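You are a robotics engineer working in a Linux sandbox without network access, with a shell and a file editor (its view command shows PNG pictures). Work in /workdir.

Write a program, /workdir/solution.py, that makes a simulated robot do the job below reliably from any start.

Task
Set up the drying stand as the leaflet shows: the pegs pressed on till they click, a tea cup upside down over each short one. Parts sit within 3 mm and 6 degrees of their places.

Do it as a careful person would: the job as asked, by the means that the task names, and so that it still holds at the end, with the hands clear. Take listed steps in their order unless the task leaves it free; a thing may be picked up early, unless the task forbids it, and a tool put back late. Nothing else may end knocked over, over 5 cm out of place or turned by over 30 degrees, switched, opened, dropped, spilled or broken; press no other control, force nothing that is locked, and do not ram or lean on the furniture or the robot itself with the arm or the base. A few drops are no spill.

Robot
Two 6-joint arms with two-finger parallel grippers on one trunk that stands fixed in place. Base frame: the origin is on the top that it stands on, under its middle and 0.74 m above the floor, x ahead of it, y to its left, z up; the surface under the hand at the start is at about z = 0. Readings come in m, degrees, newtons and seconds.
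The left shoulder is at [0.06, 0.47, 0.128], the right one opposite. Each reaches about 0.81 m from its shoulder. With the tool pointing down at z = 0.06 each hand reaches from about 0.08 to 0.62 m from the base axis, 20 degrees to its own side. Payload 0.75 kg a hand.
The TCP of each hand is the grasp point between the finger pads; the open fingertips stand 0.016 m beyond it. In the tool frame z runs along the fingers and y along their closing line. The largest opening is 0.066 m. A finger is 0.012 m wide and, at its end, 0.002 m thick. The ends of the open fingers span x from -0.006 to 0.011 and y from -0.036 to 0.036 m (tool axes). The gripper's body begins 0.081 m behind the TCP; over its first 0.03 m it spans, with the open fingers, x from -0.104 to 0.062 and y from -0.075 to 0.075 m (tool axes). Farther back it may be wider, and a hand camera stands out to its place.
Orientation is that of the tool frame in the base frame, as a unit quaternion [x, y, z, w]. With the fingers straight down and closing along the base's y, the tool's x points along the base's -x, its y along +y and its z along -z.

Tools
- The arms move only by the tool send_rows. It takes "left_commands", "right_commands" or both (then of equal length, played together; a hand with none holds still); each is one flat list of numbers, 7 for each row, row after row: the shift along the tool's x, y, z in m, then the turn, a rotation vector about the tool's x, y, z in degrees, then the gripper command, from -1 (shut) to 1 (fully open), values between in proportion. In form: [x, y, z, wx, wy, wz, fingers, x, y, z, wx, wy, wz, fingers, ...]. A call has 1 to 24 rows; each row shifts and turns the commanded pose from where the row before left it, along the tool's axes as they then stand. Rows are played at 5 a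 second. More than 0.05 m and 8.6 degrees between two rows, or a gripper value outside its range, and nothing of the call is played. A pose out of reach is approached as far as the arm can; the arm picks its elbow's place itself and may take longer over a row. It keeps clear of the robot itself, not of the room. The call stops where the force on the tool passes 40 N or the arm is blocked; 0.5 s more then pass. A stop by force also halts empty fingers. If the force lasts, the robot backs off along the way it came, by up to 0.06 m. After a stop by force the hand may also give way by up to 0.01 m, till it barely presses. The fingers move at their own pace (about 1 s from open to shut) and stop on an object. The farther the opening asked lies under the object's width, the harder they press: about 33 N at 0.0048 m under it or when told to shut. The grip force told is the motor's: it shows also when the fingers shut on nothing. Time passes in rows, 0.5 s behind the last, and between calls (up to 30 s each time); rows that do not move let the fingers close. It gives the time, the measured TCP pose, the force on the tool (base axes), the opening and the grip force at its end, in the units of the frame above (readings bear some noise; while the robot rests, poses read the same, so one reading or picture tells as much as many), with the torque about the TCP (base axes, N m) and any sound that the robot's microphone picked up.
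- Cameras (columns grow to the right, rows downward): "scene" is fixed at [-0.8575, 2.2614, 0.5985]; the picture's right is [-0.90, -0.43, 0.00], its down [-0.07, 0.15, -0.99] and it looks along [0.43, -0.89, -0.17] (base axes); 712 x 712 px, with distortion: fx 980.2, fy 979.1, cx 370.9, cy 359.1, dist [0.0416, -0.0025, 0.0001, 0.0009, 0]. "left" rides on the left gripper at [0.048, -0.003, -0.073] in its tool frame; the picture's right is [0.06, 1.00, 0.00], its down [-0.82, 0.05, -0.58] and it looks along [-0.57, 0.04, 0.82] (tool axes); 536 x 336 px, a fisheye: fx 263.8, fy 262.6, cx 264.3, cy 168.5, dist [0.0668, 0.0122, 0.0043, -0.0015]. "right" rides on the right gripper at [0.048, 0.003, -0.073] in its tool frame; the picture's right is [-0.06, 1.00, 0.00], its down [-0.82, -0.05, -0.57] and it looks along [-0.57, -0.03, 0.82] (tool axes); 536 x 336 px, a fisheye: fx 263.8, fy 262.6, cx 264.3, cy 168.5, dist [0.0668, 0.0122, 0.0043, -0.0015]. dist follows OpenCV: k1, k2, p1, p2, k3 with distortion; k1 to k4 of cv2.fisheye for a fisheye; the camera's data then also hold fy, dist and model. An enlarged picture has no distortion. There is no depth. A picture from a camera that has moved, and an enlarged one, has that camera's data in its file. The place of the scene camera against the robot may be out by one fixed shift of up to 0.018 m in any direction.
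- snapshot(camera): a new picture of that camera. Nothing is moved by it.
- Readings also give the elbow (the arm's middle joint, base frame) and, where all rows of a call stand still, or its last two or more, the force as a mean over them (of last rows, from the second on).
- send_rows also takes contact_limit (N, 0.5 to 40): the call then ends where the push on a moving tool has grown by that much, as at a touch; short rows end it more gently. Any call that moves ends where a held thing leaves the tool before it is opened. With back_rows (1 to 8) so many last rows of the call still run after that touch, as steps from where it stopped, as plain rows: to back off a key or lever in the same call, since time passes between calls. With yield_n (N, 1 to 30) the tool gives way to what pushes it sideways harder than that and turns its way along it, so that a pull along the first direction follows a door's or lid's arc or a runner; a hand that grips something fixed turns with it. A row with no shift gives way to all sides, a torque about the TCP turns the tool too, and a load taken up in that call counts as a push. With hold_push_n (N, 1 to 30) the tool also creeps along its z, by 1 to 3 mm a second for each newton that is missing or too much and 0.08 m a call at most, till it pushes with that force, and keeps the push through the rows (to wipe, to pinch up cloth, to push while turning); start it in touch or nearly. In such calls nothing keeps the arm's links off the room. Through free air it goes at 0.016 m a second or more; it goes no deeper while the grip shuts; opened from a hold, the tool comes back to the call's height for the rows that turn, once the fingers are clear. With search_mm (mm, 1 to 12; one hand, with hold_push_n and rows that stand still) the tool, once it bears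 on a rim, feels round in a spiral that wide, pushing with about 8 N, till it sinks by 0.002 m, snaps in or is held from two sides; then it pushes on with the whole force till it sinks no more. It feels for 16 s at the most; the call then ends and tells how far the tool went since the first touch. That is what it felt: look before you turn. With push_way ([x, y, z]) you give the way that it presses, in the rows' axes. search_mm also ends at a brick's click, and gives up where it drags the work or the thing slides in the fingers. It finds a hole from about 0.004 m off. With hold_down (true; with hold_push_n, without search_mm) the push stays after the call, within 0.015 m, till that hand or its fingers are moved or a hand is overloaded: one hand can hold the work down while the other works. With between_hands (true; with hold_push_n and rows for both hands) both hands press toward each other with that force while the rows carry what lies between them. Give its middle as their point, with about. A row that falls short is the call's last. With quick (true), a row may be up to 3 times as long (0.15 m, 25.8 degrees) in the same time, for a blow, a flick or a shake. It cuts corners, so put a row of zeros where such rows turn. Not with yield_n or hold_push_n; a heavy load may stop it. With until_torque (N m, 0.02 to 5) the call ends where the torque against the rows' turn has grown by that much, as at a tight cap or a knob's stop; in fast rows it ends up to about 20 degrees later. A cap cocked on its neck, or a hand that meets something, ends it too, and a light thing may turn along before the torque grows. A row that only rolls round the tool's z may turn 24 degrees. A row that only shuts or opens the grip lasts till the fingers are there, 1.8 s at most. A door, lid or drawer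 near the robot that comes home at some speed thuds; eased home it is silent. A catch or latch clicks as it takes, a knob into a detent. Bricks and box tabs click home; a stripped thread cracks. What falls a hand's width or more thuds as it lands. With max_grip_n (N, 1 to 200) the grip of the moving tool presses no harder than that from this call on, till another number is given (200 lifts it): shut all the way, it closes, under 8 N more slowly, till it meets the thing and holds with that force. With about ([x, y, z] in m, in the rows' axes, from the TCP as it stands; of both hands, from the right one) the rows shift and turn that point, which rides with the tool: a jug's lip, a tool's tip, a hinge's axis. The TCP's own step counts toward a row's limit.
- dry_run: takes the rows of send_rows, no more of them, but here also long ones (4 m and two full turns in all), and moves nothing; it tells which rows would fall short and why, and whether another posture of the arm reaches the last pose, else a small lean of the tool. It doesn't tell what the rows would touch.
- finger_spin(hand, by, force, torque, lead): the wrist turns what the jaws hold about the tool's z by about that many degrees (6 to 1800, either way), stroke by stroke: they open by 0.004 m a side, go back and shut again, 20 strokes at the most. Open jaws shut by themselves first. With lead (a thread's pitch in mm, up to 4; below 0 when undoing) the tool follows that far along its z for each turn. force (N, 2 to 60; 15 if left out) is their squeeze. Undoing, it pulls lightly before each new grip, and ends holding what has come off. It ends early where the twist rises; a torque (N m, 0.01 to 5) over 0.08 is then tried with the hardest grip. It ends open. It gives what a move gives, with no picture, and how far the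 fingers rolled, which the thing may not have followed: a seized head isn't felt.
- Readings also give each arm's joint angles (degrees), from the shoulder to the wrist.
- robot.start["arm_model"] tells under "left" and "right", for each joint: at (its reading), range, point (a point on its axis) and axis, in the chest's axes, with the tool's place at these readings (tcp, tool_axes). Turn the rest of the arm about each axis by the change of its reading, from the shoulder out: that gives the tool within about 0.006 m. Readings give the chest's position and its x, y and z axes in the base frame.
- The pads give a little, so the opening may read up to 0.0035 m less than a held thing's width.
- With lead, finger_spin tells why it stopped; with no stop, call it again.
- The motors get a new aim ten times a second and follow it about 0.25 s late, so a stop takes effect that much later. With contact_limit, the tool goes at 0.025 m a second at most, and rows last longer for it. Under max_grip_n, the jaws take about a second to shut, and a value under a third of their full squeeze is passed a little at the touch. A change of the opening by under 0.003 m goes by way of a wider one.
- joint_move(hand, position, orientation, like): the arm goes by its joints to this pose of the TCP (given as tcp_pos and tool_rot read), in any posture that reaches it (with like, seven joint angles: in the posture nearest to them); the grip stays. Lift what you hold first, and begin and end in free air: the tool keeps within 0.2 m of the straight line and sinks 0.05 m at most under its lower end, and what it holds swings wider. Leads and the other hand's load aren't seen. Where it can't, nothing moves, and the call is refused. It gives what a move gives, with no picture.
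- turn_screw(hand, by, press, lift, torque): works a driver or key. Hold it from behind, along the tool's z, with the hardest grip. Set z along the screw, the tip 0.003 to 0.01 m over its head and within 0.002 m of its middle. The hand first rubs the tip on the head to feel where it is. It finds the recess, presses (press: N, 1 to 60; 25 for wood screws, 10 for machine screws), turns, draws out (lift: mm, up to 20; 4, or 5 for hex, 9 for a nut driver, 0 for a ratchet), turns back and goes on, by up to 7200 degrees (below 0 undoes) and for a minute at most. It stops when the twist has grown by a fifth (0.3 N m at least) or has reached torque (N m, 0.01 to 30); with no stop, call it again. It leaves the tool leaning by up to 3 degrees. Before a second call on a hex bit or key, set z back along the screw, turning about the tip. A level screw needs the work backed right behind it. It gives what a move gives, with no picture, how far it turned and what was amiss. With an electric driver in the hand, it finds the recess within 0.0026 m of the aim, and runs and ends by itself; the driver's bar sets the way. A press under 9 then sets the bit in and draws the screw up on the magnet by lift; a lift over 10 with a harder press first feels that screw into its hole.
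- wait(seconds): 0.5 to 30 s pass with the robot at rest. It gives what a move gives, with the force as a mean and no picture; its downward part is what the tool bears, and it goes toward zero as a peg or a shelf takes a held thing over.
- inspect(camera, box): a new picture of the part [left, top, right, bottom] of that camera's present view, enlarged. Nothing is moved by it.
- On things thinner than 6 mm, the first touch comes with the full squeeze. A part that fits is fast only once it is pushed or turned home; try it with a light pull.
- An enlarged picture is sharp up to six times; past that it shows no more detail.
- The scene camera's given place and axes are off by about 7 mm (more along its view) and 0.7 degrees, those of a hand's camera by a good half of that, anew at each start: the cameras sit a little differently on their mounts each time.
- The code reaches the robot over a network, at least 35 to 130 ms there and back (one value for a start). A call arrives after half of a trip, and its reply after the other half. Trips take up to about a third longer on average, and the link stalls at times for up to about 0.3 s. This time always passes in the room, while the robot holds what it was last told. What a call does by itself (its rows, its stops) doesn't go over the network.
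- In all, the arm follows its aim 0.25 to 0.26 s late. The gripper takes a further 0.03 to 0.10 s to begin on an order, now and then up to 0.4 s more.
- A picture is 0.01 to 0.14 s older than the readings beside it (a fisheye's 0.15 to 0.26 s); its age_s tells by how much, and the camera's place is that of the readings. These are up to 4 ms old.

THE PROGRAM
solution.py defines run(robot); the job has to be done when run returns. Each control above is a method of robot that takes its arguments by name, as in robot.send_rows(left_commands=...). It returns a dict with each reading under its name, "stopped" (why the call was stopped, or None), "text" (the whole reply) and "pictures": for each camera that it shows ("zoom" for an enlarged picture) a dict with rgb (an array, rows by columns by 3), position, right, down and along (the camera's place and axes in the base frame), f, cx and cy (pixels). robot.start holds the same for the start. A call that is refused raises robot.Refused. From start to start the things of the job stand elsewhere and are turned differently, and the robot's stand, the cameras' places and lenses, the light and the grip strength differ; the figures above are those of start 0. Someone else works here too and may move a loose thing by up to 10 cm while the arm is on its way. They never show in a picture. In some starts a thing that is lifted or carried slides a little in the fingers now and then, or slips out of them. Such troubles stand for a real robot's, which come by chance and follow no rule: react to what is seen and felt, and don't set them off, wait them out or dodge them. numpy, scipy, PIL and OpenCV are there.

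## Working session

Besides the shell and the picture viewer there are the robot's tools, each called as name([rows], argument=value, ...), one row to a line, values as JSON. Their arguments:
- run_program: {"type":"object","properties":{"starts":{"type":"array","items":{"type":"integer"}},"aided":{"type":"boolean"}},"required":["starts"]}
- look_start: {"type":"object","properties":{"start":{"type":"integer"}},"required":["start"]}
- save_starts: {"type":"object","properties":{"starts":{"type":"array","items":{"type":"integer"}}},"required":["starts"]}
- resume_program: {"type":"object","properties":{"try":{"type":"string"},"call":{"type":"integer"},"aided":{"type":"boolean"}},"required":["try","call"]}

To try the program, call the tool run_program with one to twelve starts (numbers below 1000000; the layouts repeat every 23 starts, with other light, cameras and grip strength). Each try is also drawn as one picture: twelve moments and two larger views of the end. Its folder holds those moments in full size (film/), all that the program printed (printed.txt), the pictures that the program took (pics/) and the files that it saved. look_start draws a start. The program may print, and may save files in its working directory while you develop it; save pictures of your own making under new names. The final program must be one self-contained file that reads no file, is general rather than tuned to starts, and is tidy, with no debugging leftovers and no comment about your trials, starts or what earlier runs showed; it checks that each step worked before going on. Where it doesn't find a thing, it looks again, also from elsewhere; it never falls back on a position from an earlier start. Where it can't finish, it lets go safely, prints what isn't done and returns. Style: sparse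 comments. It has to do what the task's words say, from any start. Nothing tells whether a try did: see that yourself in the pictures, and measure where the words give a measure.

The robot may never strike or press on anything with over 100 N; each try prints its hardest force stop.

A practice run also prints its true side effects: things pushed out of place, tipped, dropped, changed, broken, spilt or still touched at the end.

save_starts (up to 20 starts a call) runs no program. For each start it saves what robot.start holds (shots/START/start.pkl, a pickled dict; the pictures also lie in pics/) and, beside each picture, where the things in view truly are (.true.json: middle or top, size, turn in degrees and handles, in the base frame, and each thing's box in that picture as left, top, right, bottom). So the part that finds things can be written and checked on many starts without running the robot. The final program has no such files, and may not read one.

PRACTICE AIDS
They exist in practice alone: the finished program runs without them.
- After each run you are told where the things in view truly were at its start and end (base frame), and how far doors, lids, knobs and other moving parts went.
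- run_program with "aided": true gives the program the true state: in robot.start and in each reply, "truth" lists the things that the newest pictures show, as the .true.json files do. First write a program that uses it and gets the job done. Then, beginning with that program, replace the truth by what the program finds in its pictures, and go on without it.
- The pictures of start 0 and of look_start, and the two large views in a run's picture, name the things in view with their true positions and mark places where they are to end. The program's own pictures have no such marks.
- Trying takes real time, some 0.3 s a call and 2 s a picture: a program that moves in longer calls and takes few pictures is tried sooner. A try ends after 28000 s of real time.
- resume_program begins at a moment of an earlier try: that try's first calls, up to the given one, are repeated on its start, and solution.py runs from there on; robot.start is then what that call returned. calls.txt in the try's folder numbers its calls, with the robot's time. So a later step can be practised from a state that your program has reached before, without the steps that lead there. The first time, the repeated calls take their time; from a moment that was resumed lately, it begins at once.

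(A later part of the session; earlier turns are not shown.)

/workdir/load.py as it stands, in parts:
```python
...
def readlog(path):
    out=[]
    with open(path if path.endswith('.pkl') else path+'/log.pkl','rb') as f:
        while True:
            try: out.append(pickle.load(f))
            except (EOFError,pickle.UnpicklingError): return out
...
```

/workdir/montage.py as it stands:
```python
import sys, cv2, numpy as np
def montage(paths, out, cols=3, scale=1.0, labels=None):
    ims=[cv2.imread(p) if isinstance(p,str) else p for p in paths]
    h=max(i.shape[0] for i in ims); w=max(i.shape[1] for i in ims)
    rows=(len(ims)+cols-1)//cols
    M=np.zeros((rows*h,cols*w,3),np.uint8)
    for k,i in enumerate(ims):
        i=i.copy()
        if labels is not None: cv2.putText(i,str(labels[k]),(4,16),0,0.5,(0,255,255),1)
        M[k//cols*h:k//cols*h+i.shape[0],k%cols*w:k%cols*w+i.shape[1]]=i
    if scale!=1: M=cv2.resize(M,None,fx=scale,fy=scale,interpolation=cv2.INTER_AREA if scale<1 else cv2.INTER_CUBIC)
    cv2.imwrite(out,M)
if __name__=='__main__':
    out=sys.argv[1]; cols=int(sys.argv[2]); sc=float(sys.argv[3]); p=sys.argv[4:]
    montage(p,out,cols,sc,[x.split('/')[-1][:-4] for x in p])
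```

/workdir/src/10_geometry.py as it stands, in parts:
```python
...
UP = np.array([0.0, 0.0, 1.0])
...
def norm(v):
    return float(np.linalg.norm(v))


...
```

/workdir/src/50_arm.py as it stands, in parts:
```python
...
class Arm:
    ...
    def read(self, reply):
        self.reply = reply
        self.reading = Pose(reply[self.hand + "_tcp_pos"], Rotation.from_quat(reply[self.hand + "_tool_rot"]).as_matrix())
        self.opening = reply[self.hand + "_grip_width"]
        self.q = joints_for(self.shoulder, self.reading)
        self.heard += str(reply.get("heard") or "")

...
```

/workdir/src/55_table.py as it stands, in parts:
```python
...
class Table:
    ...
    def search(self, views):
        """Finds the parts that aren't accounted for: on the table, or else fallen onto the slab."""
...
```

run_program(starts=[71,72,73,74,75,76,77,78,79,80,81,87])

```text
start 71: the program ran to its end; ended at 701 s after 382 calls; force stops 0; side effects: none; picture: runs/016_start71/film.png
truly, at the start (base frame, m): 
truly, at the end (base frame, m): stone slab middle [0.394, -0.114, 0.016], turned -87.0 degrees; small tea cup middle [0.435, 0.007, 0.05], turned -124.0 degrees; saucer hoop middle [0.347, -0.025, 0.058], turned 93.0 degrees; small tea cup middle [0.448, -0.227, 0.05], turned 97.0 degrees; saucer hoop middle [0.35, -0.096, 0.058], turned -87.0 degrees; small tea cup middle [0.445, -0.15, 0.05], turned 113.0 degrees; saucer hoop middle [0.345, 0.012, 0.058], turned -87.0 degrees; small tea cup middle [0.44, -0.071, 0.05], turned 144.0 degrees; saucer hoop middle [0.349, -0.061, 0.058], turned -87.0 degrees; spoon holder middle [0.354, -0.163, 0.055], turned -87.0 degrees; teal divider middle [0.354, -0.163, 0.068], turned -177.0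 degrees; tall flask peg middle [0.359, -0.238, 0.076], turned -73.0 degrees; clear housing middle [0.338, 0.395, 0.049], turned 90.0 degrees; clear housing middle [0.243, 0.395, 0.049], turned 90.0 degrees; clear housing middle [0.433, 0.395, 0.049], turned 90.0 degrees; swan neck spout middle [0.286, 0.31, 0.078], turned 0.0 degrees
MISSED short peg [ 0.3  0.5 11.9  0.2 -0.2  0.2] 
MISSED tall peg [ 1.2  0.5 11.6  0.5 -0.2  0.5] 
The drying stand is set up.
real 1785 s, cpu 76 s, 200 MB

start 72: the program ran to its end; ended at 748 s after 388 calls; force stops 0; side effects: none; picture: runs/016_start72/film.png
truly, at the start (base frame, m): 
truly, at the end (base frame, m): stone slab middle [0.388, -0.095, 0.016], turned -85.0 degrees; small tea cup middle [0.426, 0.025, 0.05], turned -138.0 degrees; saucer hoop middle [0.336, 0.029, 0.058], turned 94.0 degrees; small tea cup middle [0.446, -0.207, 0.05], turned -25.0 degrees; saucer hoop middle [0.344, -0.079, 0.058], turned 95.0 degrees; small tea cup middle [0.432, -0.053, 0.05], turned 114.0 degrees; saucer hoop middle [0.338, -0.007, 0.058], turned 95.0 degrees; small tea cup middle [0.438, -0.131, 0.05], turned -87.0 degrees; saucer hoop middle [0.341, -0.043, 0.058], turned 95.0 degrees; spoon holder middle [0.349, -0.145, 0.055], turned 95.0 degrees; teal divider middle [0.349, -0.145, 0.068], turned -175.0 degrees; tall flask peg middle [0.356, -0.22, 0.075], turned -169.0 degrees; clear housing middle [0.338, 0.445, 0.049], turned 90.0 degrees; clear housing middle [0.243, 0.445, 0.049], turned 90.0 degrees; swan neck spout middle [0.286, 0.36, 0.078], turned 0.0 degrees; clear housing middle [0.433, 0.445, 0.049], turned 90.0 degrees
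MISSED hoop [ 0.7 -1.7  5.4 -0.4 -0.4  0.1] 
The drying stand is set up.
real 1715 s, cpu 70 s, 199 MB

start 73: the program ran to its end; ended at 776 s after 437 calls; force stops 0; side effects: none; picture: runs/016_start73/film.png
truly, at the start (base frame, m): 
truly, at the end (base frame, m): stone slab middle [0.352, -0.149, 0.016], turned -91.0 degrees; small tea cup middle [0.4, -0.032, 0.05], turned -132.0 degrees; saucer hoop middle [0.31, -0.056, 0.058], turned 89.0 degrees; small tea cup middle [0.398, -0.267, 0.05], turned 3.0 degrees; saucer hoop middle [0.31, -0.092, 0.058], turned -91.0 degrees; small tea cup middle [0.4, -0.11, 0.05], turned -139.0 degrees; saucer hoop middle [0.311, -0.02, 0.058], turned -91.0 degrees; small tea cup middle [0.399, -0.187, 0.05], turned 28.0 degrees; saucer hoop middle [0.309, -0.128, 0.058], turned -90.0 degrees; spoon holder middle [0.309, -0.195, 0.055], turned -91.0 degrees; teal divider middle [0.308, -0.195, 0.068], turned -1.0 degrees; tall flask peg middle [0.308, -0.27, 0.075], turned -33.0 degrees; clear housing middle [0.288, 0.395, 0.049], turned 90.0 degrees; clear housing middle [0.383, 0.395, 0.049], turned 90.0 degrees; clear housing middle [0.193, 0.395, 0.049], turned 90.0 degrees; swan neck spout middle [0.236, 0.31, 0.078], turned 0.0 degrees
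MISSED spoon holder [ 1.9  1.8  9.3  0.7 -0.4 -0.3] 
The drying stand is set up.
real 1816 s, cpu 84 s, 202 MB

start 74: the program ran to its end; ended at 688 s after 371 calls; force stops 0; side effects: none; picture: runs/016_start74/film.png
truly, at the start (base frame, m): 
truly, at the end (base frame, m): stone slab middle [0.349, -0.178, 0.016], turned -88.0 degrees; small tea cup middle [0.393, -0.059, 0.05], turned 20.0 degrees; saucer hoop middle [0.303, -0.051, 0.058], turned 92.0 degrees; small tea cup middle [0.4, -0.292, 0.05], turned -162.0 degrees; saucer hoop middle [0.304, -0.087, 0.058], turned -88.0 degrees; small tea cup middle [0.395, -0.137, 0.05], turned 52.0 degrees; saucer hoop middle [0.307, -0.159, 0.058], turned -88.0 degrees; small tea cup middle [0.398, -0.215, 0.05], turned 142.0 degrees; saucer hoop middle [0.305, -0.123, 0.058], turned -88.0 degrees; spoon holder middle [0.308, -0.225, 0.055], turned -88.0 degrees; teal divider middle [0.308, -0.224, 0.068], turned 2.0 degrees; tall flask peg middle [0.311, -0.3, 0.075], turned 49.0 degrees; clear housing middle [0.338, 0.345, 0.049], turned 90.0 degrees; clear housing middle [0.243, 0.345, 0.049], turned 90.0 degrees; flow knob middle [0.238, 0.435, 0.013], turned -90.0 degrees; yellow drain cap middle [0.238, 0.495, 0.011], turned -90.0 degrees
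The drying stand is set up.
real 1632 s, cpu 69 s, 201 MB

start 75: the program ran to its end; ended at 908 s after 482 calls; force stops 0; side effects: none; picture: runs/016_start75/film.png
truly, at the start (base frame, m): 
truly, at the end (base frame, m): stone slab middle [0.377, -0.032, 0.016], turned -86.0 degrees; small tea cup middle [0.423, 0.011, 0.05], turned 127.0 degrees; saucer hoop middle [0.334, -0.014, 0.058], turned 94.0 degrees; small tea cup middle [0.418, 0.089, 0.05], turned -174.0 degrees; saucer hoop middle [0.329, 0.057, 0.058], turned -86.0 degrees; small tea cup middle [0.433, -0.145, 0.05], turned 153.0 degrees; saucer hoop middle [0.327, 0.093, 0.058], turned 94.0 degrees; small tea cup middle [0.426, -0.068, 0.05], turned 124.0 degrees; saucer hoop middle [0.331, 0.021, 0.058], turned 94.0 degrees; spoon holder middle [0.338, -0.081, 0.055], turned 94.0 degrees; teal divider middle [0.338, -0.081, 0.068], turned 4.0 degrees; tall flask peg middle [0.343, -0.157, 0.075], turned -170.0 degrees; swan neck spout middle [0.286, 0.36, 0.078], turned 0.0 degrees
MISSED short peg [-0.5  0.6 12.5 -0.2  0.1 -0.2] 
Looking again: the right arm was stopped: stopped in row 9 (right hand): the held thing left the tool; the commanded pose is now the measured one
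MISSED divider [ 2.2 -1.5 61.3 -0.7 -0.1 -0.1] 
The drying stand is set up.
real 2007 s, cpu 90 s, 217 MB

start 76: the program ran to its end; ended at 812 s after 467 calls; force stops 0; side effects: none; picture: runs/016_start76/film.png
truly, at the start (base frame, m): stone slab middle [0.4, -0.179, 0.016], turned -88.0 degrees; small tea cup middle [0.339, -0.389, 0.03], turned 76.0 degrees; saucer hoop middle [0.345, 0.144, 0.038], turned -125.0 degrees; small tea cup middle [0.326, -0.494, 0.03], turned 76.0 degrees; saucer hoop middle [0.347, 0.075, 0.038], turned -86.0 degrees; small tea cup middle [0.448, -0.415, 0.03], turned 82.0 degrees; saucer hoop middle [0.555, 0.14, 0.038], turned -65.0 degrees; small tea cup middle [0.463, -0.509, 0.03], turned 107.0 degrees; saucer hoop middle [0.451, 0.059, 0.038], turned -103.0 degrees; spoon holder middle [0.214, -0.484, 0.035], turned -95.0 degrees; teal divider middle [0.256, 0.031, 0.05], turned -61.0 degrees; short peg middle [0.276, 0.181, 0.024], turned 6.0 degrees; short peg middle [0.207, -0.37, 0.024], turned 160.0 degrees; short peg middle [0.239, -0.267, 0.024], turned -120.0 degrees; short peg middle [0.25, -0.132, 0.024], turned 26.0 degrees; tall flask peg middle [0.126, 0.023, 0.055], turned -5.0 degrees
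truly, at the end (base frame, m): stone slab middle [0.4, -0.179, 0.016], turned -88.0 degrees; small tea cup middle [0.445, -0.139, 0.05], turned 31.0 degrees; saucer hoop middle [0.357, -0.124, 0.058], turned 92.0 degrees; small tea cup middle [0.452, -0.294, 0.05], turned 63.0 degrees; saucer hoop middle [0.358, -0.16, 0.058], turned -88.0 degrees; small tea cup middle [0.45, -0.216, 0.05], turned 113.0 degrees; saucer hoop middle [0.355, -0.088, 0.058], turned -88.0 degrees; small tea cup middle [0.444, -0.06, 0.05], turned 87.0 degrees; saucer hoop middle [0.354, -0.052, 0.058], turned -88.0 degrees; spoon holder middle [0.359, -0.227, 0.055], turned -88.0 degrees; teal divider middle [0.359, -0.227, 0.068], turned 2.0 degrees; tall flask peg middle [0.362, -0.302, 0.075], turned 100.0 degrees; clear housing middle [0.338, 0.345, 0.049], turned 90.0 degrees; clear housing middle [0.243, 0.345, 0.049], turned 90.0 degrees; flow knob middle [0.238, 0.435, 0.013], turned -90.0 degrees; yellow drain cap middle [0.238, 0.495, 0.011], turned -90.0 degrees
MISSED short peg [-0.5 -0.5 11.2  0.  -0.3 -0.3] 
MISSED short peg [-1.  -0.1 11.4  0.  -0.1 -0.3] 
MISSED hoop [ 2.4 -1.5  8.2 -0.7 -0.6  0.2] 
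The drying stand is set up.
real 1860 s, cpu 77 s, 199 MB

start 77: the program ran to its end; ended at 749 s after 420 calls; force stops 0; side effects: none; picture: runs/016_start77/film.png
truly, at the start (base frame, m): 
truly, at the end (base frame, m): stone slab middle [0.386, -0.076, 0.016], turned -92.0 degrees; small tea cup middle [0.433, -0.116, 0.05], turned 115.0 degrees; saucer hoop middle [0.347, 0.017, 0.058], turned 88.0 degrees; small tea cup middle [0.431, -0.195, 0.05], turned 101.0 degrees; saucer hoop middle [0.346, -0.019, 0.058], turned 88.0 degrees; small tea cup middle [0.435, -0.038, 0.05], turned 133.0 degrees; saucer hoop middle [0.345, -0.056, 0.058], turned 88.0 degrees; small tea cup middle [0.438, 0.039, 0.05], turned -40.0 degrees; saucer hoop middle [0.348, 0.053, 0.058], turned -92.0 degrees; spoon holder middle [0.343, -0.121, 0.055], turned -92.0 degrees; teal divider middle [0.343, -0.121, 0.068], turned 178.0 degrees; tall flask peg middle [0.341, -0.196, 0.075], turned 162.0 degrees; clear housing middle [0.338, 0.445, 0.049], turned 90.0 degrees; clear housing middle [0.243, 0.445, 0.049], turned 90.0 degrees; swan neck spout middle [0.286, 0.36, 0.078], turned 0.0 degrees; filter leaflet middle [0.606, 0.69, 0.133], turned -90.0 degrees
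MISSED hoop [-0.1 -0.1  5.3  0.1  0.1 -0.1] 
MISSED hoop [-0.4 -0.4  4.3 -0.4 -0.2  0.1] 
MISSED hoop [-1.1 -0.5  5.5 -0.4 -0.1 -0.3] 
The drying stand is set up.
real 1808 s, cpu 79 s, 202 MB

start 78: the program ran to its end; ended at 937 s after 517 calls; force stops 0; side effects: none; picture: runs/016_start78/film.png
truly, at the start (base frame, m): stone slab middle [0.372, -0.108, 0.016], turned -89.0 degrees; small tea cup middle [0.347, -0.32, 0.03], turned 91.0 degrees; saucer hoop middle [0.265, 0.182, 0.038], turned -54.0 degrees; small tea cup middle [0.337, -0.413, 0.03], turned 81.0 degrees; saucer hoop middle [0.331, 0.083, 0.038], turned -99.0 degrees; small tea cup middle [0.549, -0.303, 0.03], turned 126.0 degrees; saucer hoop middle [0.439, 0.267, 0.038], turned -94.0 degrees; small tea cup middle [0.462, -0.351, 0.03], turned 108.0 degrees; saucer hoop middle [0.449, 0.212, 0.038], turned -91.0 degrees; spoon holder middle [0.524, -0.517, 0.035], turned -115.0 degrees; teal divider middle [0.189, 0.07, 0.05], turned -124.0 degrees; short peg middle [0.433, 0.143, 0.024], turned -103.0 degrees; short peg middle [0.054, -0.124, 0.024], turned -159.0 degrees; short peg middle [0.155, -0.261, 0.024], turned -63.0 degrees; short peg middle [0.173, -0.344, 0.024], turned -147.0 degrees; tall flask peg middle [0.23, -0.507, 0.055], turned -110.0 degrees
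truly, at the end (base frame, m): stone slab middle [0.372, -0.108, 0.016], turned -89.0 degrees; small tea cup middle [0.422, -0.224, 0.05], turned -94.0 degrees; saucer hoop middle [0.329, -0.089, 0.058], turned -89.0 degrees; small tea cup middle [0.419, -0.068, 0.05], turned -77.0 degrees; saucer hoop middle [0.328, -0.053, 0.058], turned -89.0 degrees; small tea cup middle [0.42, -0.146, 0.05], turned -47.0 degrees; saucer hoop middle [0.328, 0.019, 0.058], turned 90.0 degrees; small tea cup middle [0.419, 0.011, 0.05], turned -71.0 degrees; saucer hoop middle [0.328, -0.017, 0.058], turned -89.0 degrees; spoon holder middle [0.33, -0.155, 0.055], turned 91.0 degrees; teal divider middle [0.33, -0.156, 0.068], turned 1.0 degrees; tall flask peg middle [0.332, -0.231, 0.075], turned 71.0 degrees; clear housing middle [0.338, 0.445, 0.049], turned 90.0 degrees; clear housing middle [0.243, 0.445, 0.049], turned 90.0 degrees; swan neck spout middle [0.286, 0.36, 0.078], turned 0.0 degrees; clear housing middle [0.433, 0.445, 0.049], turned 90.0 degrees
Looking again: the short peg is not between the fingers
MISSED hoop [ 0.8 -3.3  7.7 -0.7 -0.3 -0.1] 
MISSED hoop [-0.8  1.4  5.7  0.3  0.2  0.6] 
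MISSED hoop [ 0.5 -0.1  7.  -0.5 -0.2  0.4] 
MISSED hoop [ 0.8 -1.3  9.1 -0.8 -0.5  0. ] 
MISSED hoop [-0.8  0.4  6.2 -0.5  0.   0.5] 
MISSED hoop [-0.  -0.9  9.4 -0.6 -0.1 -0.2] 
The drying stand is set up.
real 2054 s, cpu 86 s, 245 MB

start 79: the program ran to its end; ended at 701 s after 372 calls; force stops 0; side effects: none; picture: runs/016_start79/film.png
truly, at the start (base frame, m): 
truly, at the end (base frame, m): stone slab middle [0.386, -0.122, 0.016], turned -94.0 degrees; small tea cup middle [0.426, -0.241, 0.05], turned 123.0 degrees; saucer hoop middle [0.347, -0.063, 0.058], turned -94.0 degrees; small tea cup middle [0.443, -0.008, 0.05], turned -77.0 degrees; saucer hoop middle [0.346, -0.099, 0.058], turned -94.0 degrees; small tea cup middle [0.436, -0.086, 0.05], turned 148.0 degrees; saucer hoop middle [0.351, -0.027, 0.058], turned 86.0 degrees; small tea cup middle [0.432, -0.164, 0.05], turned 55.0 degrees; saucer hoop middle [0.353, 0.008, 0.058], turned -94.0 degrees; spoon holder middle [0.341, -0.165, 0.055], turned 86.0 degrees; teal divider middle [0.341, -0.164, 0.068], turned -4.0 degrees; tall flask peg middle [0.337, -0.241, 0.075], turned 42.0 degrees; clear housing middle [0.338, 0.345, 0.049], turned 90.0 degrees; clear housing middle [0.243, 0.345, 0.049], turned 90.0 degrees; flow knob middle [0.238, 0.435, 0.013], turned -90.0 degrees; yellow drain cap middle [0.238, 0.495, 0.011], turned -90.0 degrees
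The drying stand is set up.
real 1707 s, cpu 74 s, 198 MB

start 80: the program ran to its end; ended at 1673 s after 805 calls; force stops 0; side effects: none; picture: runs/016_start80/film.png
truly, at the start (base frame, m): 
truly, at the end (base frame, m): stone slab middle [0.394, -0.206, 0.016], turned -87.0 degrees; small tea cup middle [0.439, -0.164, 0.05], turned 36.0 degrees; saucer hoop middle [0.349, -0.153, 0.058], turned 93.0 degrees; small tea cup middle [0.444, -0.242, 0.05], turned 130.0 degrees; saucer hoop middle [0.351, -0.189, 0.058], turned 93.0 degrees; small tea cup middle [0.435, -0.086, 0.05], turned -158.0 degrees; saucer hoop middle [0.345, -0.081, 0.058], turned 93.0 degrees; small tea cup middle [0.506, -0.209, 0.035], turned 89.0 degrees; saucer hoop middle [0.347, -0.117, 0.058], turned -87.0 degrees; spoon holder middle [0.355, -0.255, 0.055], turned 93.0 degrees; teal divider middle [0.354, -0.255, 0.068], turned 3.0 degrees; short peg middle [0.449, -0.32, 0.044], turned -71.0 degrees; tall flask peg middle [0.359, -0.33, 0.075], turned 38.0 degrees; clear housing middle [0.338, 0.345, 0.049], turned 90.0 degrees; clear housing middle [0.243, 0.345, 0.049], turned 90.0 degrees; flow knob middle [0.238, 0.435, 0.013], turned -90.0 degrees
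Looking again: the right arm was stopped: stopped in row 21 (right hand): the held thing left the tool; the commanded pose is now the measured one
Looking again: a cup has not been found
Looking again: a cup has not been found
MISSED hoop [ 0.5  1.7  5.6  0.4 -0.2  0.7] 
MISSED hoop [ 0.5  1.3  5.9  0.2 -0.5  0.5] 
MISSED hoop [-0.2  1.9  5.9  0.4 -0.6  0.3] 
MISSED hoop [-1.1  0.9  6.6  0.3 -0.3  0.4] 
MISSED hoop [ 0.7  1.9  6.   0.4 -0.2  0.3] 
MISSED hoop [ 0.6  0.   5.9  0.2 -0.2  0.2] 
MISSED hoop [ 1.1  2.1  5.7  0.6 -0.2  0.6] 
Looking again: the hoop doesn't go into its place
Not in place: 1 x cup
real 3113 s, cpu 180 s, 265 MB

start 81: the program ran to its end; ended at 1019 s after 549 calls; force stops 0; side effects: none; picture: runs/016_start81/film.png
truly, at the start (base frame, m): stone slab middle [0.363, -0.082, 0.016], turned -91.0 degrees; small tea cup middle [0.31, -0.322, 0.03], turned 104.0 degrees; saucer hoop middle [0.26, 0.212, 0.038], turned -123.0 degrees; small tea cup middle [0.303, -0.423, 0.03], turned 70.0 degrees; saucer hoop middle [0.354, 0.219, 0.038], turned -111.0 degrees; small tea cup middle [0.425, -0.301, 0.03], turned 99.0 degrees; saucer hoop middle [0.584, 0.212, 0.038], turned -128.0 degrees; small tea cup middle [0.391, -0.429, 0.03], turned 70.0 degrees; saucer hoop middle [0.495, 0.174, 0.038], turned -90.0 degrees; spoon holder middle [0.17, -0.294, 0.035], turned 107.0 degrees; teal divider middle [0.179, 0.125, 0.05], turned -56.0 degrees; short peg middle [0.283, 0.299, 0.024], turned 112.0 degrees; short peg middle [0.446, 0.12, 0.024], turned -13.0 degrees; short peg middle [0.109, -0.045, 0.024], turned 157.0 degrees; short peg middle [0.184, -0.001, 0.024], turned 155.0 degrees; tall flask peg middle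 [0.117, -0.161, 0.055], turned 165.0 degrees
truly, at the end (base frame, m): stone slab middle [0.363, -0.082, 0.016], turned -91.0 degrees; small tea cup middle [0.408, -0.198, 0.05], turned 123.0 degrees; saucer hoop middle [0.322, 0.012, 0.058], turned 89.0 degrees; small tea cup middle [0.413, -0.043, 0.05], turned 124.0 degrees; saucer hoop middle [0.322, -0.025, 0.058], turned 88.0 degrees; small tea cup middle [0.41, -0.121, 0.05], turned 149.0 degrees; saucer hoop middle [0.324, 0.047, 0.058], turned -91.0 degrees; small tea cup middle [0.413, 0.034, 0.05], turned -73.0 degrees; saucer hoop middle [0.321, -0.061, 0.058], turned -91.0 degrees; spoon holder middle [0.32, -0.127, 0.055], turned 88.0 degrees; teal divider middle [0.319, -0.127, 0.068], turned -2.0 degrees; tall flask peg middle [0.318, -0.203, 0.075], turned 114.0 degrees; clear housing middle [0.338, 0.445, 0.049], turned 90.0 degrees; clear housing middle [0.243, 0.445, 0.049], turned 90.0 degrees; swan neck spout middle [0.286, 0.36, 0.078], turned 0.0 degrees; clear housing middle [0.433, 0.445, 0.049], turned 90.0 degrees
MISSED short peg [-0.1 -2.4 11.3 -0.5 -0.3 -0.2] 
MISSED hoop [ 1.4 -2.2  4.3 -0.6 -0.5 -0.1] 
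MISSED hoop [-0.4  0.4  4.4 -0.2  0.2  0.3] 
MISSED hoop [ 1.  -3.3  4.8 -0.6 -0.7 -0.4] 
MISSED hoop [ 2.  -1.4  9.4 -0.4 -0.8  0. ] 
MISSED hoop [-0.3  0.9  9.6  0.1 -0.2  0. ] 
MISSED hoop [ 0.9 -2.3  9.8 -0.9 -0.5 -0.2] 
MISSED hoop [ 0.8 -1.5  9.2 -0.7 -0.7 -0.1] 
Looking again: the hoop doesn't go into its place
The drying stand is set up.
real 2207 s, cpu 95 s, 204 MB

start 87: the program ran to its end; ended at 810 s after 432 calls; force stops 0; side effects: none; picture: runs/016_start87/film.png
truly, at the start (base frame, m): 
truly, at the end (base frame, m): stone slab middle [0.363, -0.082, 0.016], turned -90.0 degrees; small tea cup middle [0.41, -0.122, 0.05], turned 111.0 degrees; saucer hoop middle [0.321, -0.062, 0.058], turned 90.0 degrees; small tea cup middle [0.411, 0.035, 0.05], turned -93.0 degrees; saucer hoop middle [0.321, -0.026, 0.058], turned 90.0 degrees; small tea cup middle [0.411, -0.198, 0.05], turned 86.0 degrees; saucer hoop middle [0.321, 0.01, 0.058], turned 90.0 degrees; small tea cup middle [0.411, -0.042, 0.05], turned 85.0 degrees; saucer hoop middle [0.32, 0.045, 0.058], turned 90.0 degrees; spoon holder middle [0.321, -0.128, 0.055], turned 90.0 degrees; teal divider middle [0.321, -0.128, 0.068], turned 0.0 degrees; tall flask peg middle [0.321, -0.204, 0.075], turned 18.0 degrees; clear housing middle [0.338, 0.395, 0.049], turned 90.0 degrees; clear housing middle [0.243, 0.395, 0.049], turned 90.0 degrees; clear housing middle [0.433, 0.395, 0.049], turned 90.0 degrees; swan neck spout middle [0.286, 0.31, 0.078], turned 0.0 degrees
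MISSED short peg [ 1.4  1.  11.6  0.5 -0.6 -0.3] 
The drying stand is set up.
real 1871 s, cpu 88 s, 201 MB
```

View /workdir/runs/016_start80/film.png

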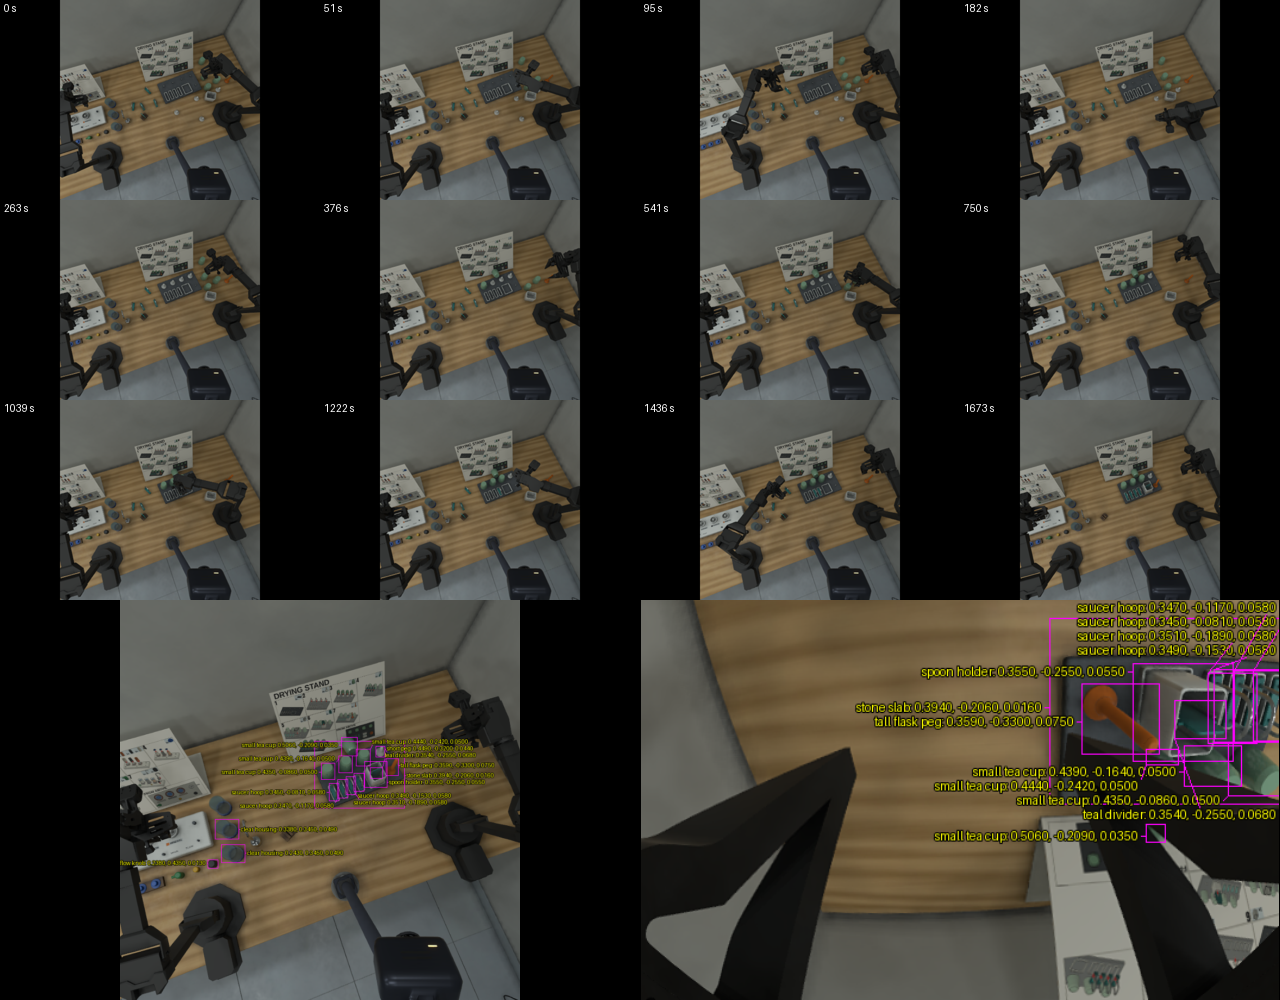

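```bash
cd /workdir && grep -n "PLAN\|Looking\|GIVE\|HEARD" runs/016_start80/trace.txt | cut -c1-200 | head -40; grep -n -B12 -A3 "GIVE UP" runs/016_start80/trace.txt | head -24 | cut -c1-260; grep -n -B10 -A3 "GIVE UP" runs/016_start75/trace.txt | head -24 | cut -c1-260
```

```text
29: PLAN short peg right cost 0.2 lean 12 turn 0 [ 0.196 -0.111  0.   ] tilt 0 -> 0 [ 0.429 -0.086  0.02 ] 73.7
46: PLAN short peg right cost 0.0 lean 0 turn 0 [ 0.085 -0.275  0.   ] tilt 0 -> 1 [ 0.433 -0.164  0.02 ] 172.1
65: PLAN short peg right cost 0.0 lean 0 turn 0 [ 0.25  -0.301  0.   ] tilt 0 -> 2 [ 0.438 -0.242  0.02 ] 200.8
84: PLAN short peg right cost 0.0 lean 0 turn 0 [ 0.261 -0.493  0.   ] tilt 0 -> 3 [ 0.442 -0.32   0.02 ] 225.1
105: PLAN cup right cost 0.2 lean 12 turn 0 [ 0.399 -0.428  0.   ] tilt 0 -> 0 [ 0.429 -0.086  0.02 ] 249.2
132: PLAN cup right cost 0.0 lean 0 turn 0 [ 0.538 -0.466  0.   ] tilt 0 -> 1 [ 0.433 -0.164  0.02 ] 288.0
137: GIVE UP 315.6 [ 0.439 -0.171  0.19 ] 0.0 time_s: 315.6 left_tcp_pos: [0.2976, 0.4506, 0.3127] left_tool_rot: [-0.002, 1.0, -0.003, 0.004] left_contact_force: [-0.2, -0.5, 0.6] left_wrist_torque: 
139:Looking again: the right arm was stopped: stopped in row 21 (right hand): the held thing left the tool; the commanded pose is now the measured one
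326: PLAN cup right cost 0.0 lean 0 turn 0 [ 0.308 -0.416 -0.   ] tilt 0 -> 1 [ 0.433 -0.164  0.02 ] 483.7
348: PLAN cup right cost 0.0 lean 0 turn 0 [ 0.339 -0.51  -0.   ] tilt 0 -> 2 [ 0.438 -0.242  0.02 ] 561.2
384:Looking again: a cup has not been found
570:Looking again: a cup has not been found
756: PLAN hoop right cost 0.2 lean 12 turn 90 [ 0.322  0.021 -0.   ] tilt 0 -> 0 [ 0.345 -0.188  0.02 ] 969.6
776: PLAN hoop right cost 5.9 lean 35 turn 90 [ 0.33   0.128 -0.   ] tilt 0 -> 1 [ 0.342 -0.152  0.02 ] 1049.5
873: GIVE UP 1150.4 [ 0.345 -0.149  0.094] 0.0491 time_s: 1150.4 left_tcp_pos: [0.2993, 0.4448, 0.3115] left_tool_rot: [-0.006, 0.999, -0.028, 0.016] left_contact_force: [0.5, -0.1, -0.4] left_wrist_t
885:Looking again: the hoop doesn't go into its place
1071: PLAN hoop right cost 5.9 lean 35 turn 90 [ 0.332  0.13  -0.   ] tilt 0 -> 1 [ 0.342 -0.152  0.02 ] 1337.5
1096: PLAN hoop left cost 2.7 lean 35 turn 90 [ 0.441  0.048 -0.   ] tilt 0 -> 2 [ 0.34  -0.116  0.02 ] 1372.1
1121: PLAN hoop left cost 2.5 lean -15 turn 0 [ 0.354  0.194 -0.   ] tilt 0 -> None [0.16 0.04 0.  ] 1461.0
1134: PLAN hoop right cost 0.0 lean 0 turn 90 [ 0.16   0.039 -0.   ] tilt 0 -> 3 [ 0.338 -0.08   0.02 ] 1430.8
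1159: PLAN spoon holder right cost 0.3 lean 0 turn 0 [ 0.224 -0.396 -0.   ] tilt 0 -> 0 [ 0.348 -0.254  0.02 ] 1525.8
1185: PLAN divider right cost 4.1 lean 35 turn 0 [0.249 0.139 0.005] tilt 0 -> 0 [ 0.348 -0.255  0.023] 1558.6
1219: PLAN tall peg right cost 0.0 lean 0 turn 0 [ 0.308 -0.594 -0.   ] tilt 0 -> 0 [ 0.353 -0.33   0.02 ] 1600.6
125-   align [-0.3 -0.3 -0.2  0.2 -0.2  0.1] 0.9 N 
126-   lower [-0.3 -0.3 -0.5  0.2 -0.2  0.1] 0.9 N 
127- entered [-0.3 -0.3 -0.2  0.2 -0.2  0.1] 
128- fingers 0.066 -> 0.0654
129- refit cup 0 1 [-0.5 -0.1 -0.   0.1 -0.  -3.5] 0.85 140
130- slab marks 104 of 75 [ 0.4  0.2 -0.4  0.   0.  -0. ]
131-  slab error [-0.3 -0.3] True
132- PLAN cup right cost 0.0 lean 0 turn 0 [ 0.538 -0.466  0.   ] tilt 0 -> 1 [ 0.433 -0.164  0.02 ] 288.0
133-  travel right [ 0.5 -2.1 -0.9 -0.2 -0.2 -0.2] 306.1
134- refit cup None 1 [ 0.6 -0.3 -0.  -0.   0.  -0.5] 0.82 140
135-   align [0.3 0.9 1.2 0.2 0.1 0.3] -0.5 N 
136- fingers 0.000 -> 0.0475
137: GIVE UP 315.6 [ 0.439 -0.171  0.19 ] 0.0 time_s: 315.6 left_tcp_pos: [0.2976, 0.4506, 0.3127] left_tool_rot: [-0.002, 1.0, -0.003, 0.004] left_contact_force: [-0.2, -0.5, 0.6] left_wrist_torque: [-0.02, 0.04, 0.01] left_grip_width: 0.0659 left_gripper_for
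138- fingers 0.066 -> 0.0661
139-Looking again: the right arm was stopped: stopped in row 21 (right hand): the held thing left the tool; the commanded pose is now the measured one
140-  travel right [ 1.7 -0.9  0.6 -0.   0.  -0.2] 327.9
--
861- slab marks 45 of 31 [-0.   0.8  0.2 -0.   0.  -0.1]
862-  slab error [ 0.2 -0.7] True
863-   align [ 0.7  0.6  7.7  0.3 -0.5  0.1] -3.1 N 
864-   align [ 0.7  1.6  4.2  0.7 -0.5 -0.1] -4.9 N 
865-   align [-0.2  0.4  4.1  0.4 -0.2  0.1] -4.8 N 
866-   align [ 0.3  0.   3.1  0.4 -0.5 -0.2] -4.9 N 
867-   align [-0.2  0.3  2.8  0.5 -0.2 -0. ] -5.3 N 
113-   lower [-0.2 -0.5 12.3  0.1 -0.2  0.2] 7.0 N 
114-   lower [-0.1 -0.7  4.9 -0.2  0.   0.3] 9.0 N snap
115- entered [-0.1 -0.7  0.9 -0.2  0.   0.3] snap
116- fingers 0.040 -> 0.0400
117- PLAN cup right cost 3.3 lean 35 turn 0 [ 0.259 -0.334  0.   ] tilt 0 -> 0 [0.414 0.089 0.02 ] 287.1
118-  travel right [-0.2 -2.1 -2.  -0.   0.2  0.3] 305.1
119- refit cup None 1 [ 0.5  0.9 -0.  -0.  -0.  -1.2] 0.95 140
120- refit cup None 1 [-0.2  0.5 -0.   0.  -0.  -1.3] 0.94 89
121-   align [ 0.  -0.4  0.7 -0.1  0.3 -0.2] -1.7 N 
122- fingers 0.000 -> 0.0474
123: GIVE UP 312.2 [ 0.27  -0.308  0.147] 0.0002 time_s: 312.2 left_tcp_pos: [0.303, 0.452, 0.314] left_tool_rot: [0.003, 1.0, 0.013, 0.025] left_contact_force: [1.0, 0.1, 0.7] left_wrist_torque: [-0.03, -0.02, 0.01] left_grip_width: 0.0396 left_gripper_force:
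124- fingers 0.066 -> 0.0658
125-Looking again: the right arm was stopped: stopped in row 9 (right hand): the held thing left the tool; the commanded pose is now the measured one
126-  travel right [-0.7 -0.3 -0.1  0.1  0.1  0.2] 324.3
```

```bash
cd /workdir && cat > t47.py <<'E'
import glob,re,numpy as np,collections
tot=collections.Counter(); sl=collections.defaultdict(list)
for d in sorted(glob.glob('runs/01[3-9]_*')+glob.glob('runs/0[2-9]*')):
    try: L=open(d+'/trace.txt').read().split('\n')
    except: continue
    ev=[];n=0;kind=None;first=False
    for i,l in enumerate(L):
        if l.startswith(' PLAN'): kind=l[6:].split(' left')[0].split(' right')[0]; n+=1; tot[kind]+=1; first=True
        if l.startswith(' inhand'):
            v=np.array(re.search(r'\[(.*?)\]',l).group(1).split(),float)
            if np.linalg.norm(v[:3])>2.5: ev.append('%d:%s%s %.0f'%(n,kind[:7],'' if first else '*',np.linalg.norm(v[:3]))); sl[kind].append(np.linalg.norm(v[:3]))
            first=False
        if l.startswith(' GIVE UP'): pos=re.search(r'\[(.*?)\]',l).group(1).split()
        if 'left the tool' in l and l.startswith('Looking'): ev.append('%d:%s OUT row%s z=%s'%(n,kind,re.search(r'row (\d+)',l).group(1),pos[2]))
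        if 'not between' in l: ev.append('%d:%s EMPTY z=%s'%(n,kind,pos[2]))
    if ev: print(d[5:],' | '.join(ev))
print(tot); print({k:np.round(sorted(v)).astype(int).tolist() for k,v in sl.items()})
E
python t47.py
```

```text
013_start25 1:short p* 3 | 2:short p* 3 | 2:short p* 3 | 10:cup* 4 | 13:hoop* 3
013_start26 2:short p* 3 | 9:cup* 3 | 10:hoop* 3 | 13:hoop* 6
013_start27 4:short p* 3 | 5:cup* 3 | 8:cup* 4 | 13:spoon h* 3
013_start28 1:short p* 4 | 4:short p* 3 | 6:cup* 8 | 12:hoop* 3 | 16:spoon h* 3
013_start29 8:cup* 3 | 9:hoop* 5 | 12:hoop* 3 | 13:spoon h* 3
013_start33 1:short p* 6 | 6:cup* 3
014_start46 12:hoop 7
014_start47 9:cup OUT row3 z=0.099
014_start54 9:hoop 3 | 14:divider 17 | 15:tall pe 6
014_start56 7:cup OUT row3 z=0.078
014_start57 17:divider 5 | 17:divider* 12
014_start58 1:short p 4
015_start47 1:short p 3 | 5:cup OUT row3 z=0.093 | 14:spoon h* 7
015_start54 5:cup OUT row3 z=0.075 | 9:cup OUT row3 z=0.078 | 10:cup EMPTY z=0.141
015_start57 4:short peg EMPTY z=0.039
015_start63 5:cup 6 | 13:spoon h 3
015_start64 16:spoon h 4
015_start66 6:cup OUT row3 z=0.097 | 8:cup 4 | 14:spoon h 4
015_start67 13:spoon h 4
015_start70 1:short p 13
016_start73 8:cup 5
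016_start75 5:cup OUT row9 z=0.147 | 11:hoop 4
016_start78 2:short peg EMPTY z=0.04 | 6:cup 3 | 14:spoon h 7
016_start80 6:cup OUT row21 z=0.19
016_start81 13:hoop* 5
Counter({'cup': 202, 'hoop': 176, 'short peg': 174, 'spoon holder': 42, 'tall peg': 42, 'divider': 41})
{'short peg': [3, 3, 3, 3, 3, 3, 3, 4, 4, 6, 13], 'cup': [3, 3, 3, 3, 3, 4, 4, 4, 5, 6, 8], 'hoop': [3, 3, 3, 3, 3, 4, 5, 5, 6, 7], 'spoon holder': [3, 3, 3, 3, 4, 4, 4, 7, 7], 'divider': [5, 12, 17], 'tall peg': [6]}
```

```bash
cd /workdir && cat > t48.py <<'E'
exec(open('load.py').read())
for d in sys.argv[1:]:
    L=readlog(d); cur=None
    for n,kw,r in L:
        if n!='send_rows' or isinstance(r,str): continue
        h='left' if 'left_commands' in kw else 'right'; rows=np.reshape(kw[h+'_commands'],(-1,7))
        if rows[-1,6]<-0.99:
            if cur is None: cur=[]
            cur.append((r['time_s'],r[h+'_grip_width'],len(rows),r[h+'_gripper_force'],r[h+'_tcp_pos'][2],r['stopped']))
        elif cur:
            if 0.044<cur[0][1]<0.0485:
                w=np.array([c[1] for c in cur])*1e3
                print(d[5:],'F%.0f'%cur[0][3],' '.join('%.1f@%.1f'%(c[1]*1e3,c[0]-cur[0][0]) for c in cur[:4]),'.. %.1f@%.1f'%(w[-1],cur[-1][0]-cur[0][0]),'OUT' if cur[-1][5] else '')
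            cur=None
E
python t48.py runs/016_start{73,75,78,80,71} runs/015_start{54,66,63,47}
```

```text
016_start73 F33 47.7@0.0 47.7@1.2 47.7@6.2 47.7@9.1 .. 47.7@19.7 
016_start73 F33 48.3@0.0 48.3@1.1 48.3@5.0 48.3@7.9 .. 48.1@12.7 
016_start73 F34 48.4@0.0 48.4@1.2 48.4@6.6 48.4@10.8 .. 48.4@26.8 
016_start73 F33 47.3@0.0 47.3@1.1 46.3@7.1 46.3@12.4 .. 46.3@33.8 
016_start73 F32 48.3@0.0 48.3@1.2 48.3@4.0 48.3@6.8 .. 48.3@13.7 
016_start73 F33 48.2@0.0 48.2@1.2 48.2@6.7 48.2@8.3 .. 48.2@21.1 
016_start75 F33 47.4@0.0 39.0@1.2 0.2@3.7 .. 0.2@3.7 OUT
016_start75 F32 48.4@0.0 48.4@1.1 48.4@5.7 48.4@8.5 .. 48.4@20.0 
016_start75 F33 48.1@0.0 48.1@1.2 48.1@6.2 48.1@8.8 .. 48.1@15.8 
016_start75 F33 48.0@0.0 48.2@1.2 47.8@4.6 47.8@7.4 .. 47.8@16.3 
016_start78 F31 47.5@0.0 47.1@1.2 46.0@6.8 46.0@10.1 .. 46.0@34.4 
016_start78 F31 48.1@0.0 48.1@1.1 48.1@6.6 48.1@10.0 .. 48.1@21.3 
016_start78 F30 48.0@0.0 48.0@1.2 48.0@6.8 48.0@11.3 .. 48.0@22.3 
016_start78 F31 48.3@0.0 48.3@1.2 48.3@6.5 48.3@9.1 .. 48.3@20.8 
016_start80 F32 47.5@0.0 47.4@1.2 47.4@6.7 47.4@7.7 .. 47.9@16.9 
016_start80 F32 47.5@0.0 48.6@1.2 0.0@6.0 .. 0.0@6.0 OUT
016_start80 F32 48.2@0.0 48.2@1.2 48.2@5.5 48.2@8.2 .. 48.1@12.4 
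016_start80 F32 48.1@0.0 48.1@1.3 48.1@5.7 48.1@8.7 .. 48.1@25.1 
016_start71 F33 47.9@0.0 47.9@1.1 47.9@6.6 47.9@9.2 .. 47.9@14.1 
016_start71 F32 48.4@0.0 48.4@1.2 48.4@5.2 48.4@8.1 .. 48.4@25.1 
016_start71 F33 47.4@0.0 47.4@1.2 47.0@4.7 47.5@7.6 .. 47.5@9.6 
015_start54 F33 46.1@0.0 0.0@2.2 .. 0.0@2.2 OUT
015_start54 F33 46.0@0.0 46.0@1.3 46.0@6.9 46.0@12.1 .. 46.0@21.7 
015_start54 F33 44.6@0.0 44.6@1.2 44.6@6.7 44.6@8.4 .. 44.6@15.3 
015_start54 F32 45.0@0.0 45.0@1.3 45.0@5.3 45.0@8.1 .. 45.0@12.5 
015_start54 F33 45.6@0.0 0.1@2.3 .. 0.1@2.3 OUT
015_start54 F33 45.7@0.0 45.7@1.3 0.0@4.6 .. 0.0@4.6 
015_start66 F26 45.3@0.0 45.3@1.1 45.3@6.4 45.3@9.3 .. 45.3@14.0 
015_start66 F26 45.7@0.0 46.3@1.2 0.2@2.3 .. 0.2@2.3 OUT
015_start66 F26 46.2@0.0 46.2@1.1 46.2@6.2 46.2@8.7 .. 46.2@15.5 
015_start66 F26 45.5@0.0 45.5@1.2 45.5@6.6 44.5@11.4 .. 44.5@26.0 
015_start66 F26 45.9@0.0 45.9@1.1 45.9@6.6 45.9@10.5 .. 45.9@21.3 
015_start63 F29 45.0@0.0 45.0@1.3 45.0@6.9 44.1@12.1 .. 44.1@24.4 
015_start63 F29 46.5@0.0 46.5@1.3 46.5@5.9 46.5@8.8 .. 46.5@24.4 
015_start63 F29 45.0@0.0 45.0@1.2 45.0@5.1 45.0@8.1 .. 45.0@20.7 
015_start63 F29 45.8@0.0 45.8@1.3 45.8@4.5 45.8@7.4 .. 45.8@12.8 
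015_start47 F30 45.9@0.0 46.6@1.1 0.2@2.3 .. 0.2@2.3 OUT
015_start47 F30 45.0@0.0 45.0@1.1 45.0@6.6 45.0@9.5 .. 45.0@15.4 
015_start47 F30 45.9@0.0 45.9@1.1 45.9@5.7 45.9@8.6 .. 45.9@10.5 
015_start47 F30 46.0@0.0 46.0@1.1 46.0@4.9 46.0@7.7 .. 46.0@9.6 
015_start47 F30 45.6@0.0 45.6@1.2 45.6@5.6 45.6@8.5 .. 45.6@19.2 
```

```bash
cd /workdir && cat > t49.py <<'E'
exec(open('load.py').read())
for d in sorted(glob.glob('runs/01[4-9]_*')+glob.glob('runs/0[2-9]*')) if len(sys.argv)<2 else sys.argv[1:]:
    L=readlog(d); cur=None
    for n,kw,r in L:
        if isinstance(r,str) or n not in('send_rows','snapshot'): continue
        if n=='send_rows':
            h='left' if 'left_commands' in kw else 'right'; rows=np.reshape(kw[h+'_commands'],(-1,7)); shut=rows[-1,6]<-0.99
        elif cur is None or h+'_grip_width' not in r: continue
        if shut:
            if cur is None: cur=[]
            cur.append((r['time_s'],r[h+'_grip_width'],len(rows) if n=='send_rows' else 0,r[h+'_gripper_force'],r[h+'_tcp_pos'][2],r['stopped'],r.get('heard')))
        elif cur:
            w=np.array([c[1] for c in cur])*1e3; F=np.array([c[3] for c in cur])
            if F.min()<0.8*F[0] or w[-1]<0.5*w[0] or (w[:3]-w[0]).max()>0.45:
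                k=[i for i in range(len(cur)) if i<3 or F[i]<0.8*F[0] or i==len(cur)-1][:7]
                print(d[5:],' | '.join('%.1fs n%d w%.1f F%.0f z%.0f %s'%(cur[i][0]-cur[0][0],cur[i][2],w[i],F[i],cur[i][4]*1e3,cur[i][6] or '') for i in k),'OUT' if cur[-1][5] else '')
            cur=None
E
python t49.py
```

```text
014_start47 0.0s n1 w46.0 F30 z65  | 2.2s n3 w0.0 F22 z97  OUT
014_start56 0.0s n1 w45.0 F30 z47  | 2.2s n3 w0.0 F23 z79  OUT
015_start47 0.0s n1 w45.9 F30 z48  | 1.1s n3 w46.6 F0 z77  | 2.3s n24 w0.2 F20 z96  OUT
015_start54 0.0s n1 w46.1 F33 z52  | 2.2s n3 w0.0 F23 z83  OUT
015_start54 0.0s n1 w45.6 F33 z49  | 2.3s n3 w0.1 F23 z80  OUT
015_start54 0.0s n1 w45.7 F33 z48  | 1.3s n3 w45.7 F33 z77  | 4.6s n13 w0.0 F26 z144  
015_start66 0.0s n1 w45.7 F26 z48  | 1.2s n3 w46.3 F0 z77  | 2.3s n22 w0.2 F20 z98  OUT
016_start75 0.0s n1 w47.4 F33 z31  | 1.2s n3 w39.0 F5 z61  | 3.7s n24 w0.2 F26 z141  OUT
016_start78 0.0s n1 w16.9 F31 z45  | 1.2s n3 w18.2 F0 z76  | 6.6s n24 w16.7 F30 z102  | 21.5s n1 w16.6 F31 z64  
016_start80 0.0s n1 w47.5 F32 z36  | 1.2s n3 w48.6 F0 z67  | 6.0s n24 w0.0 F23 z191 thud OUT
```

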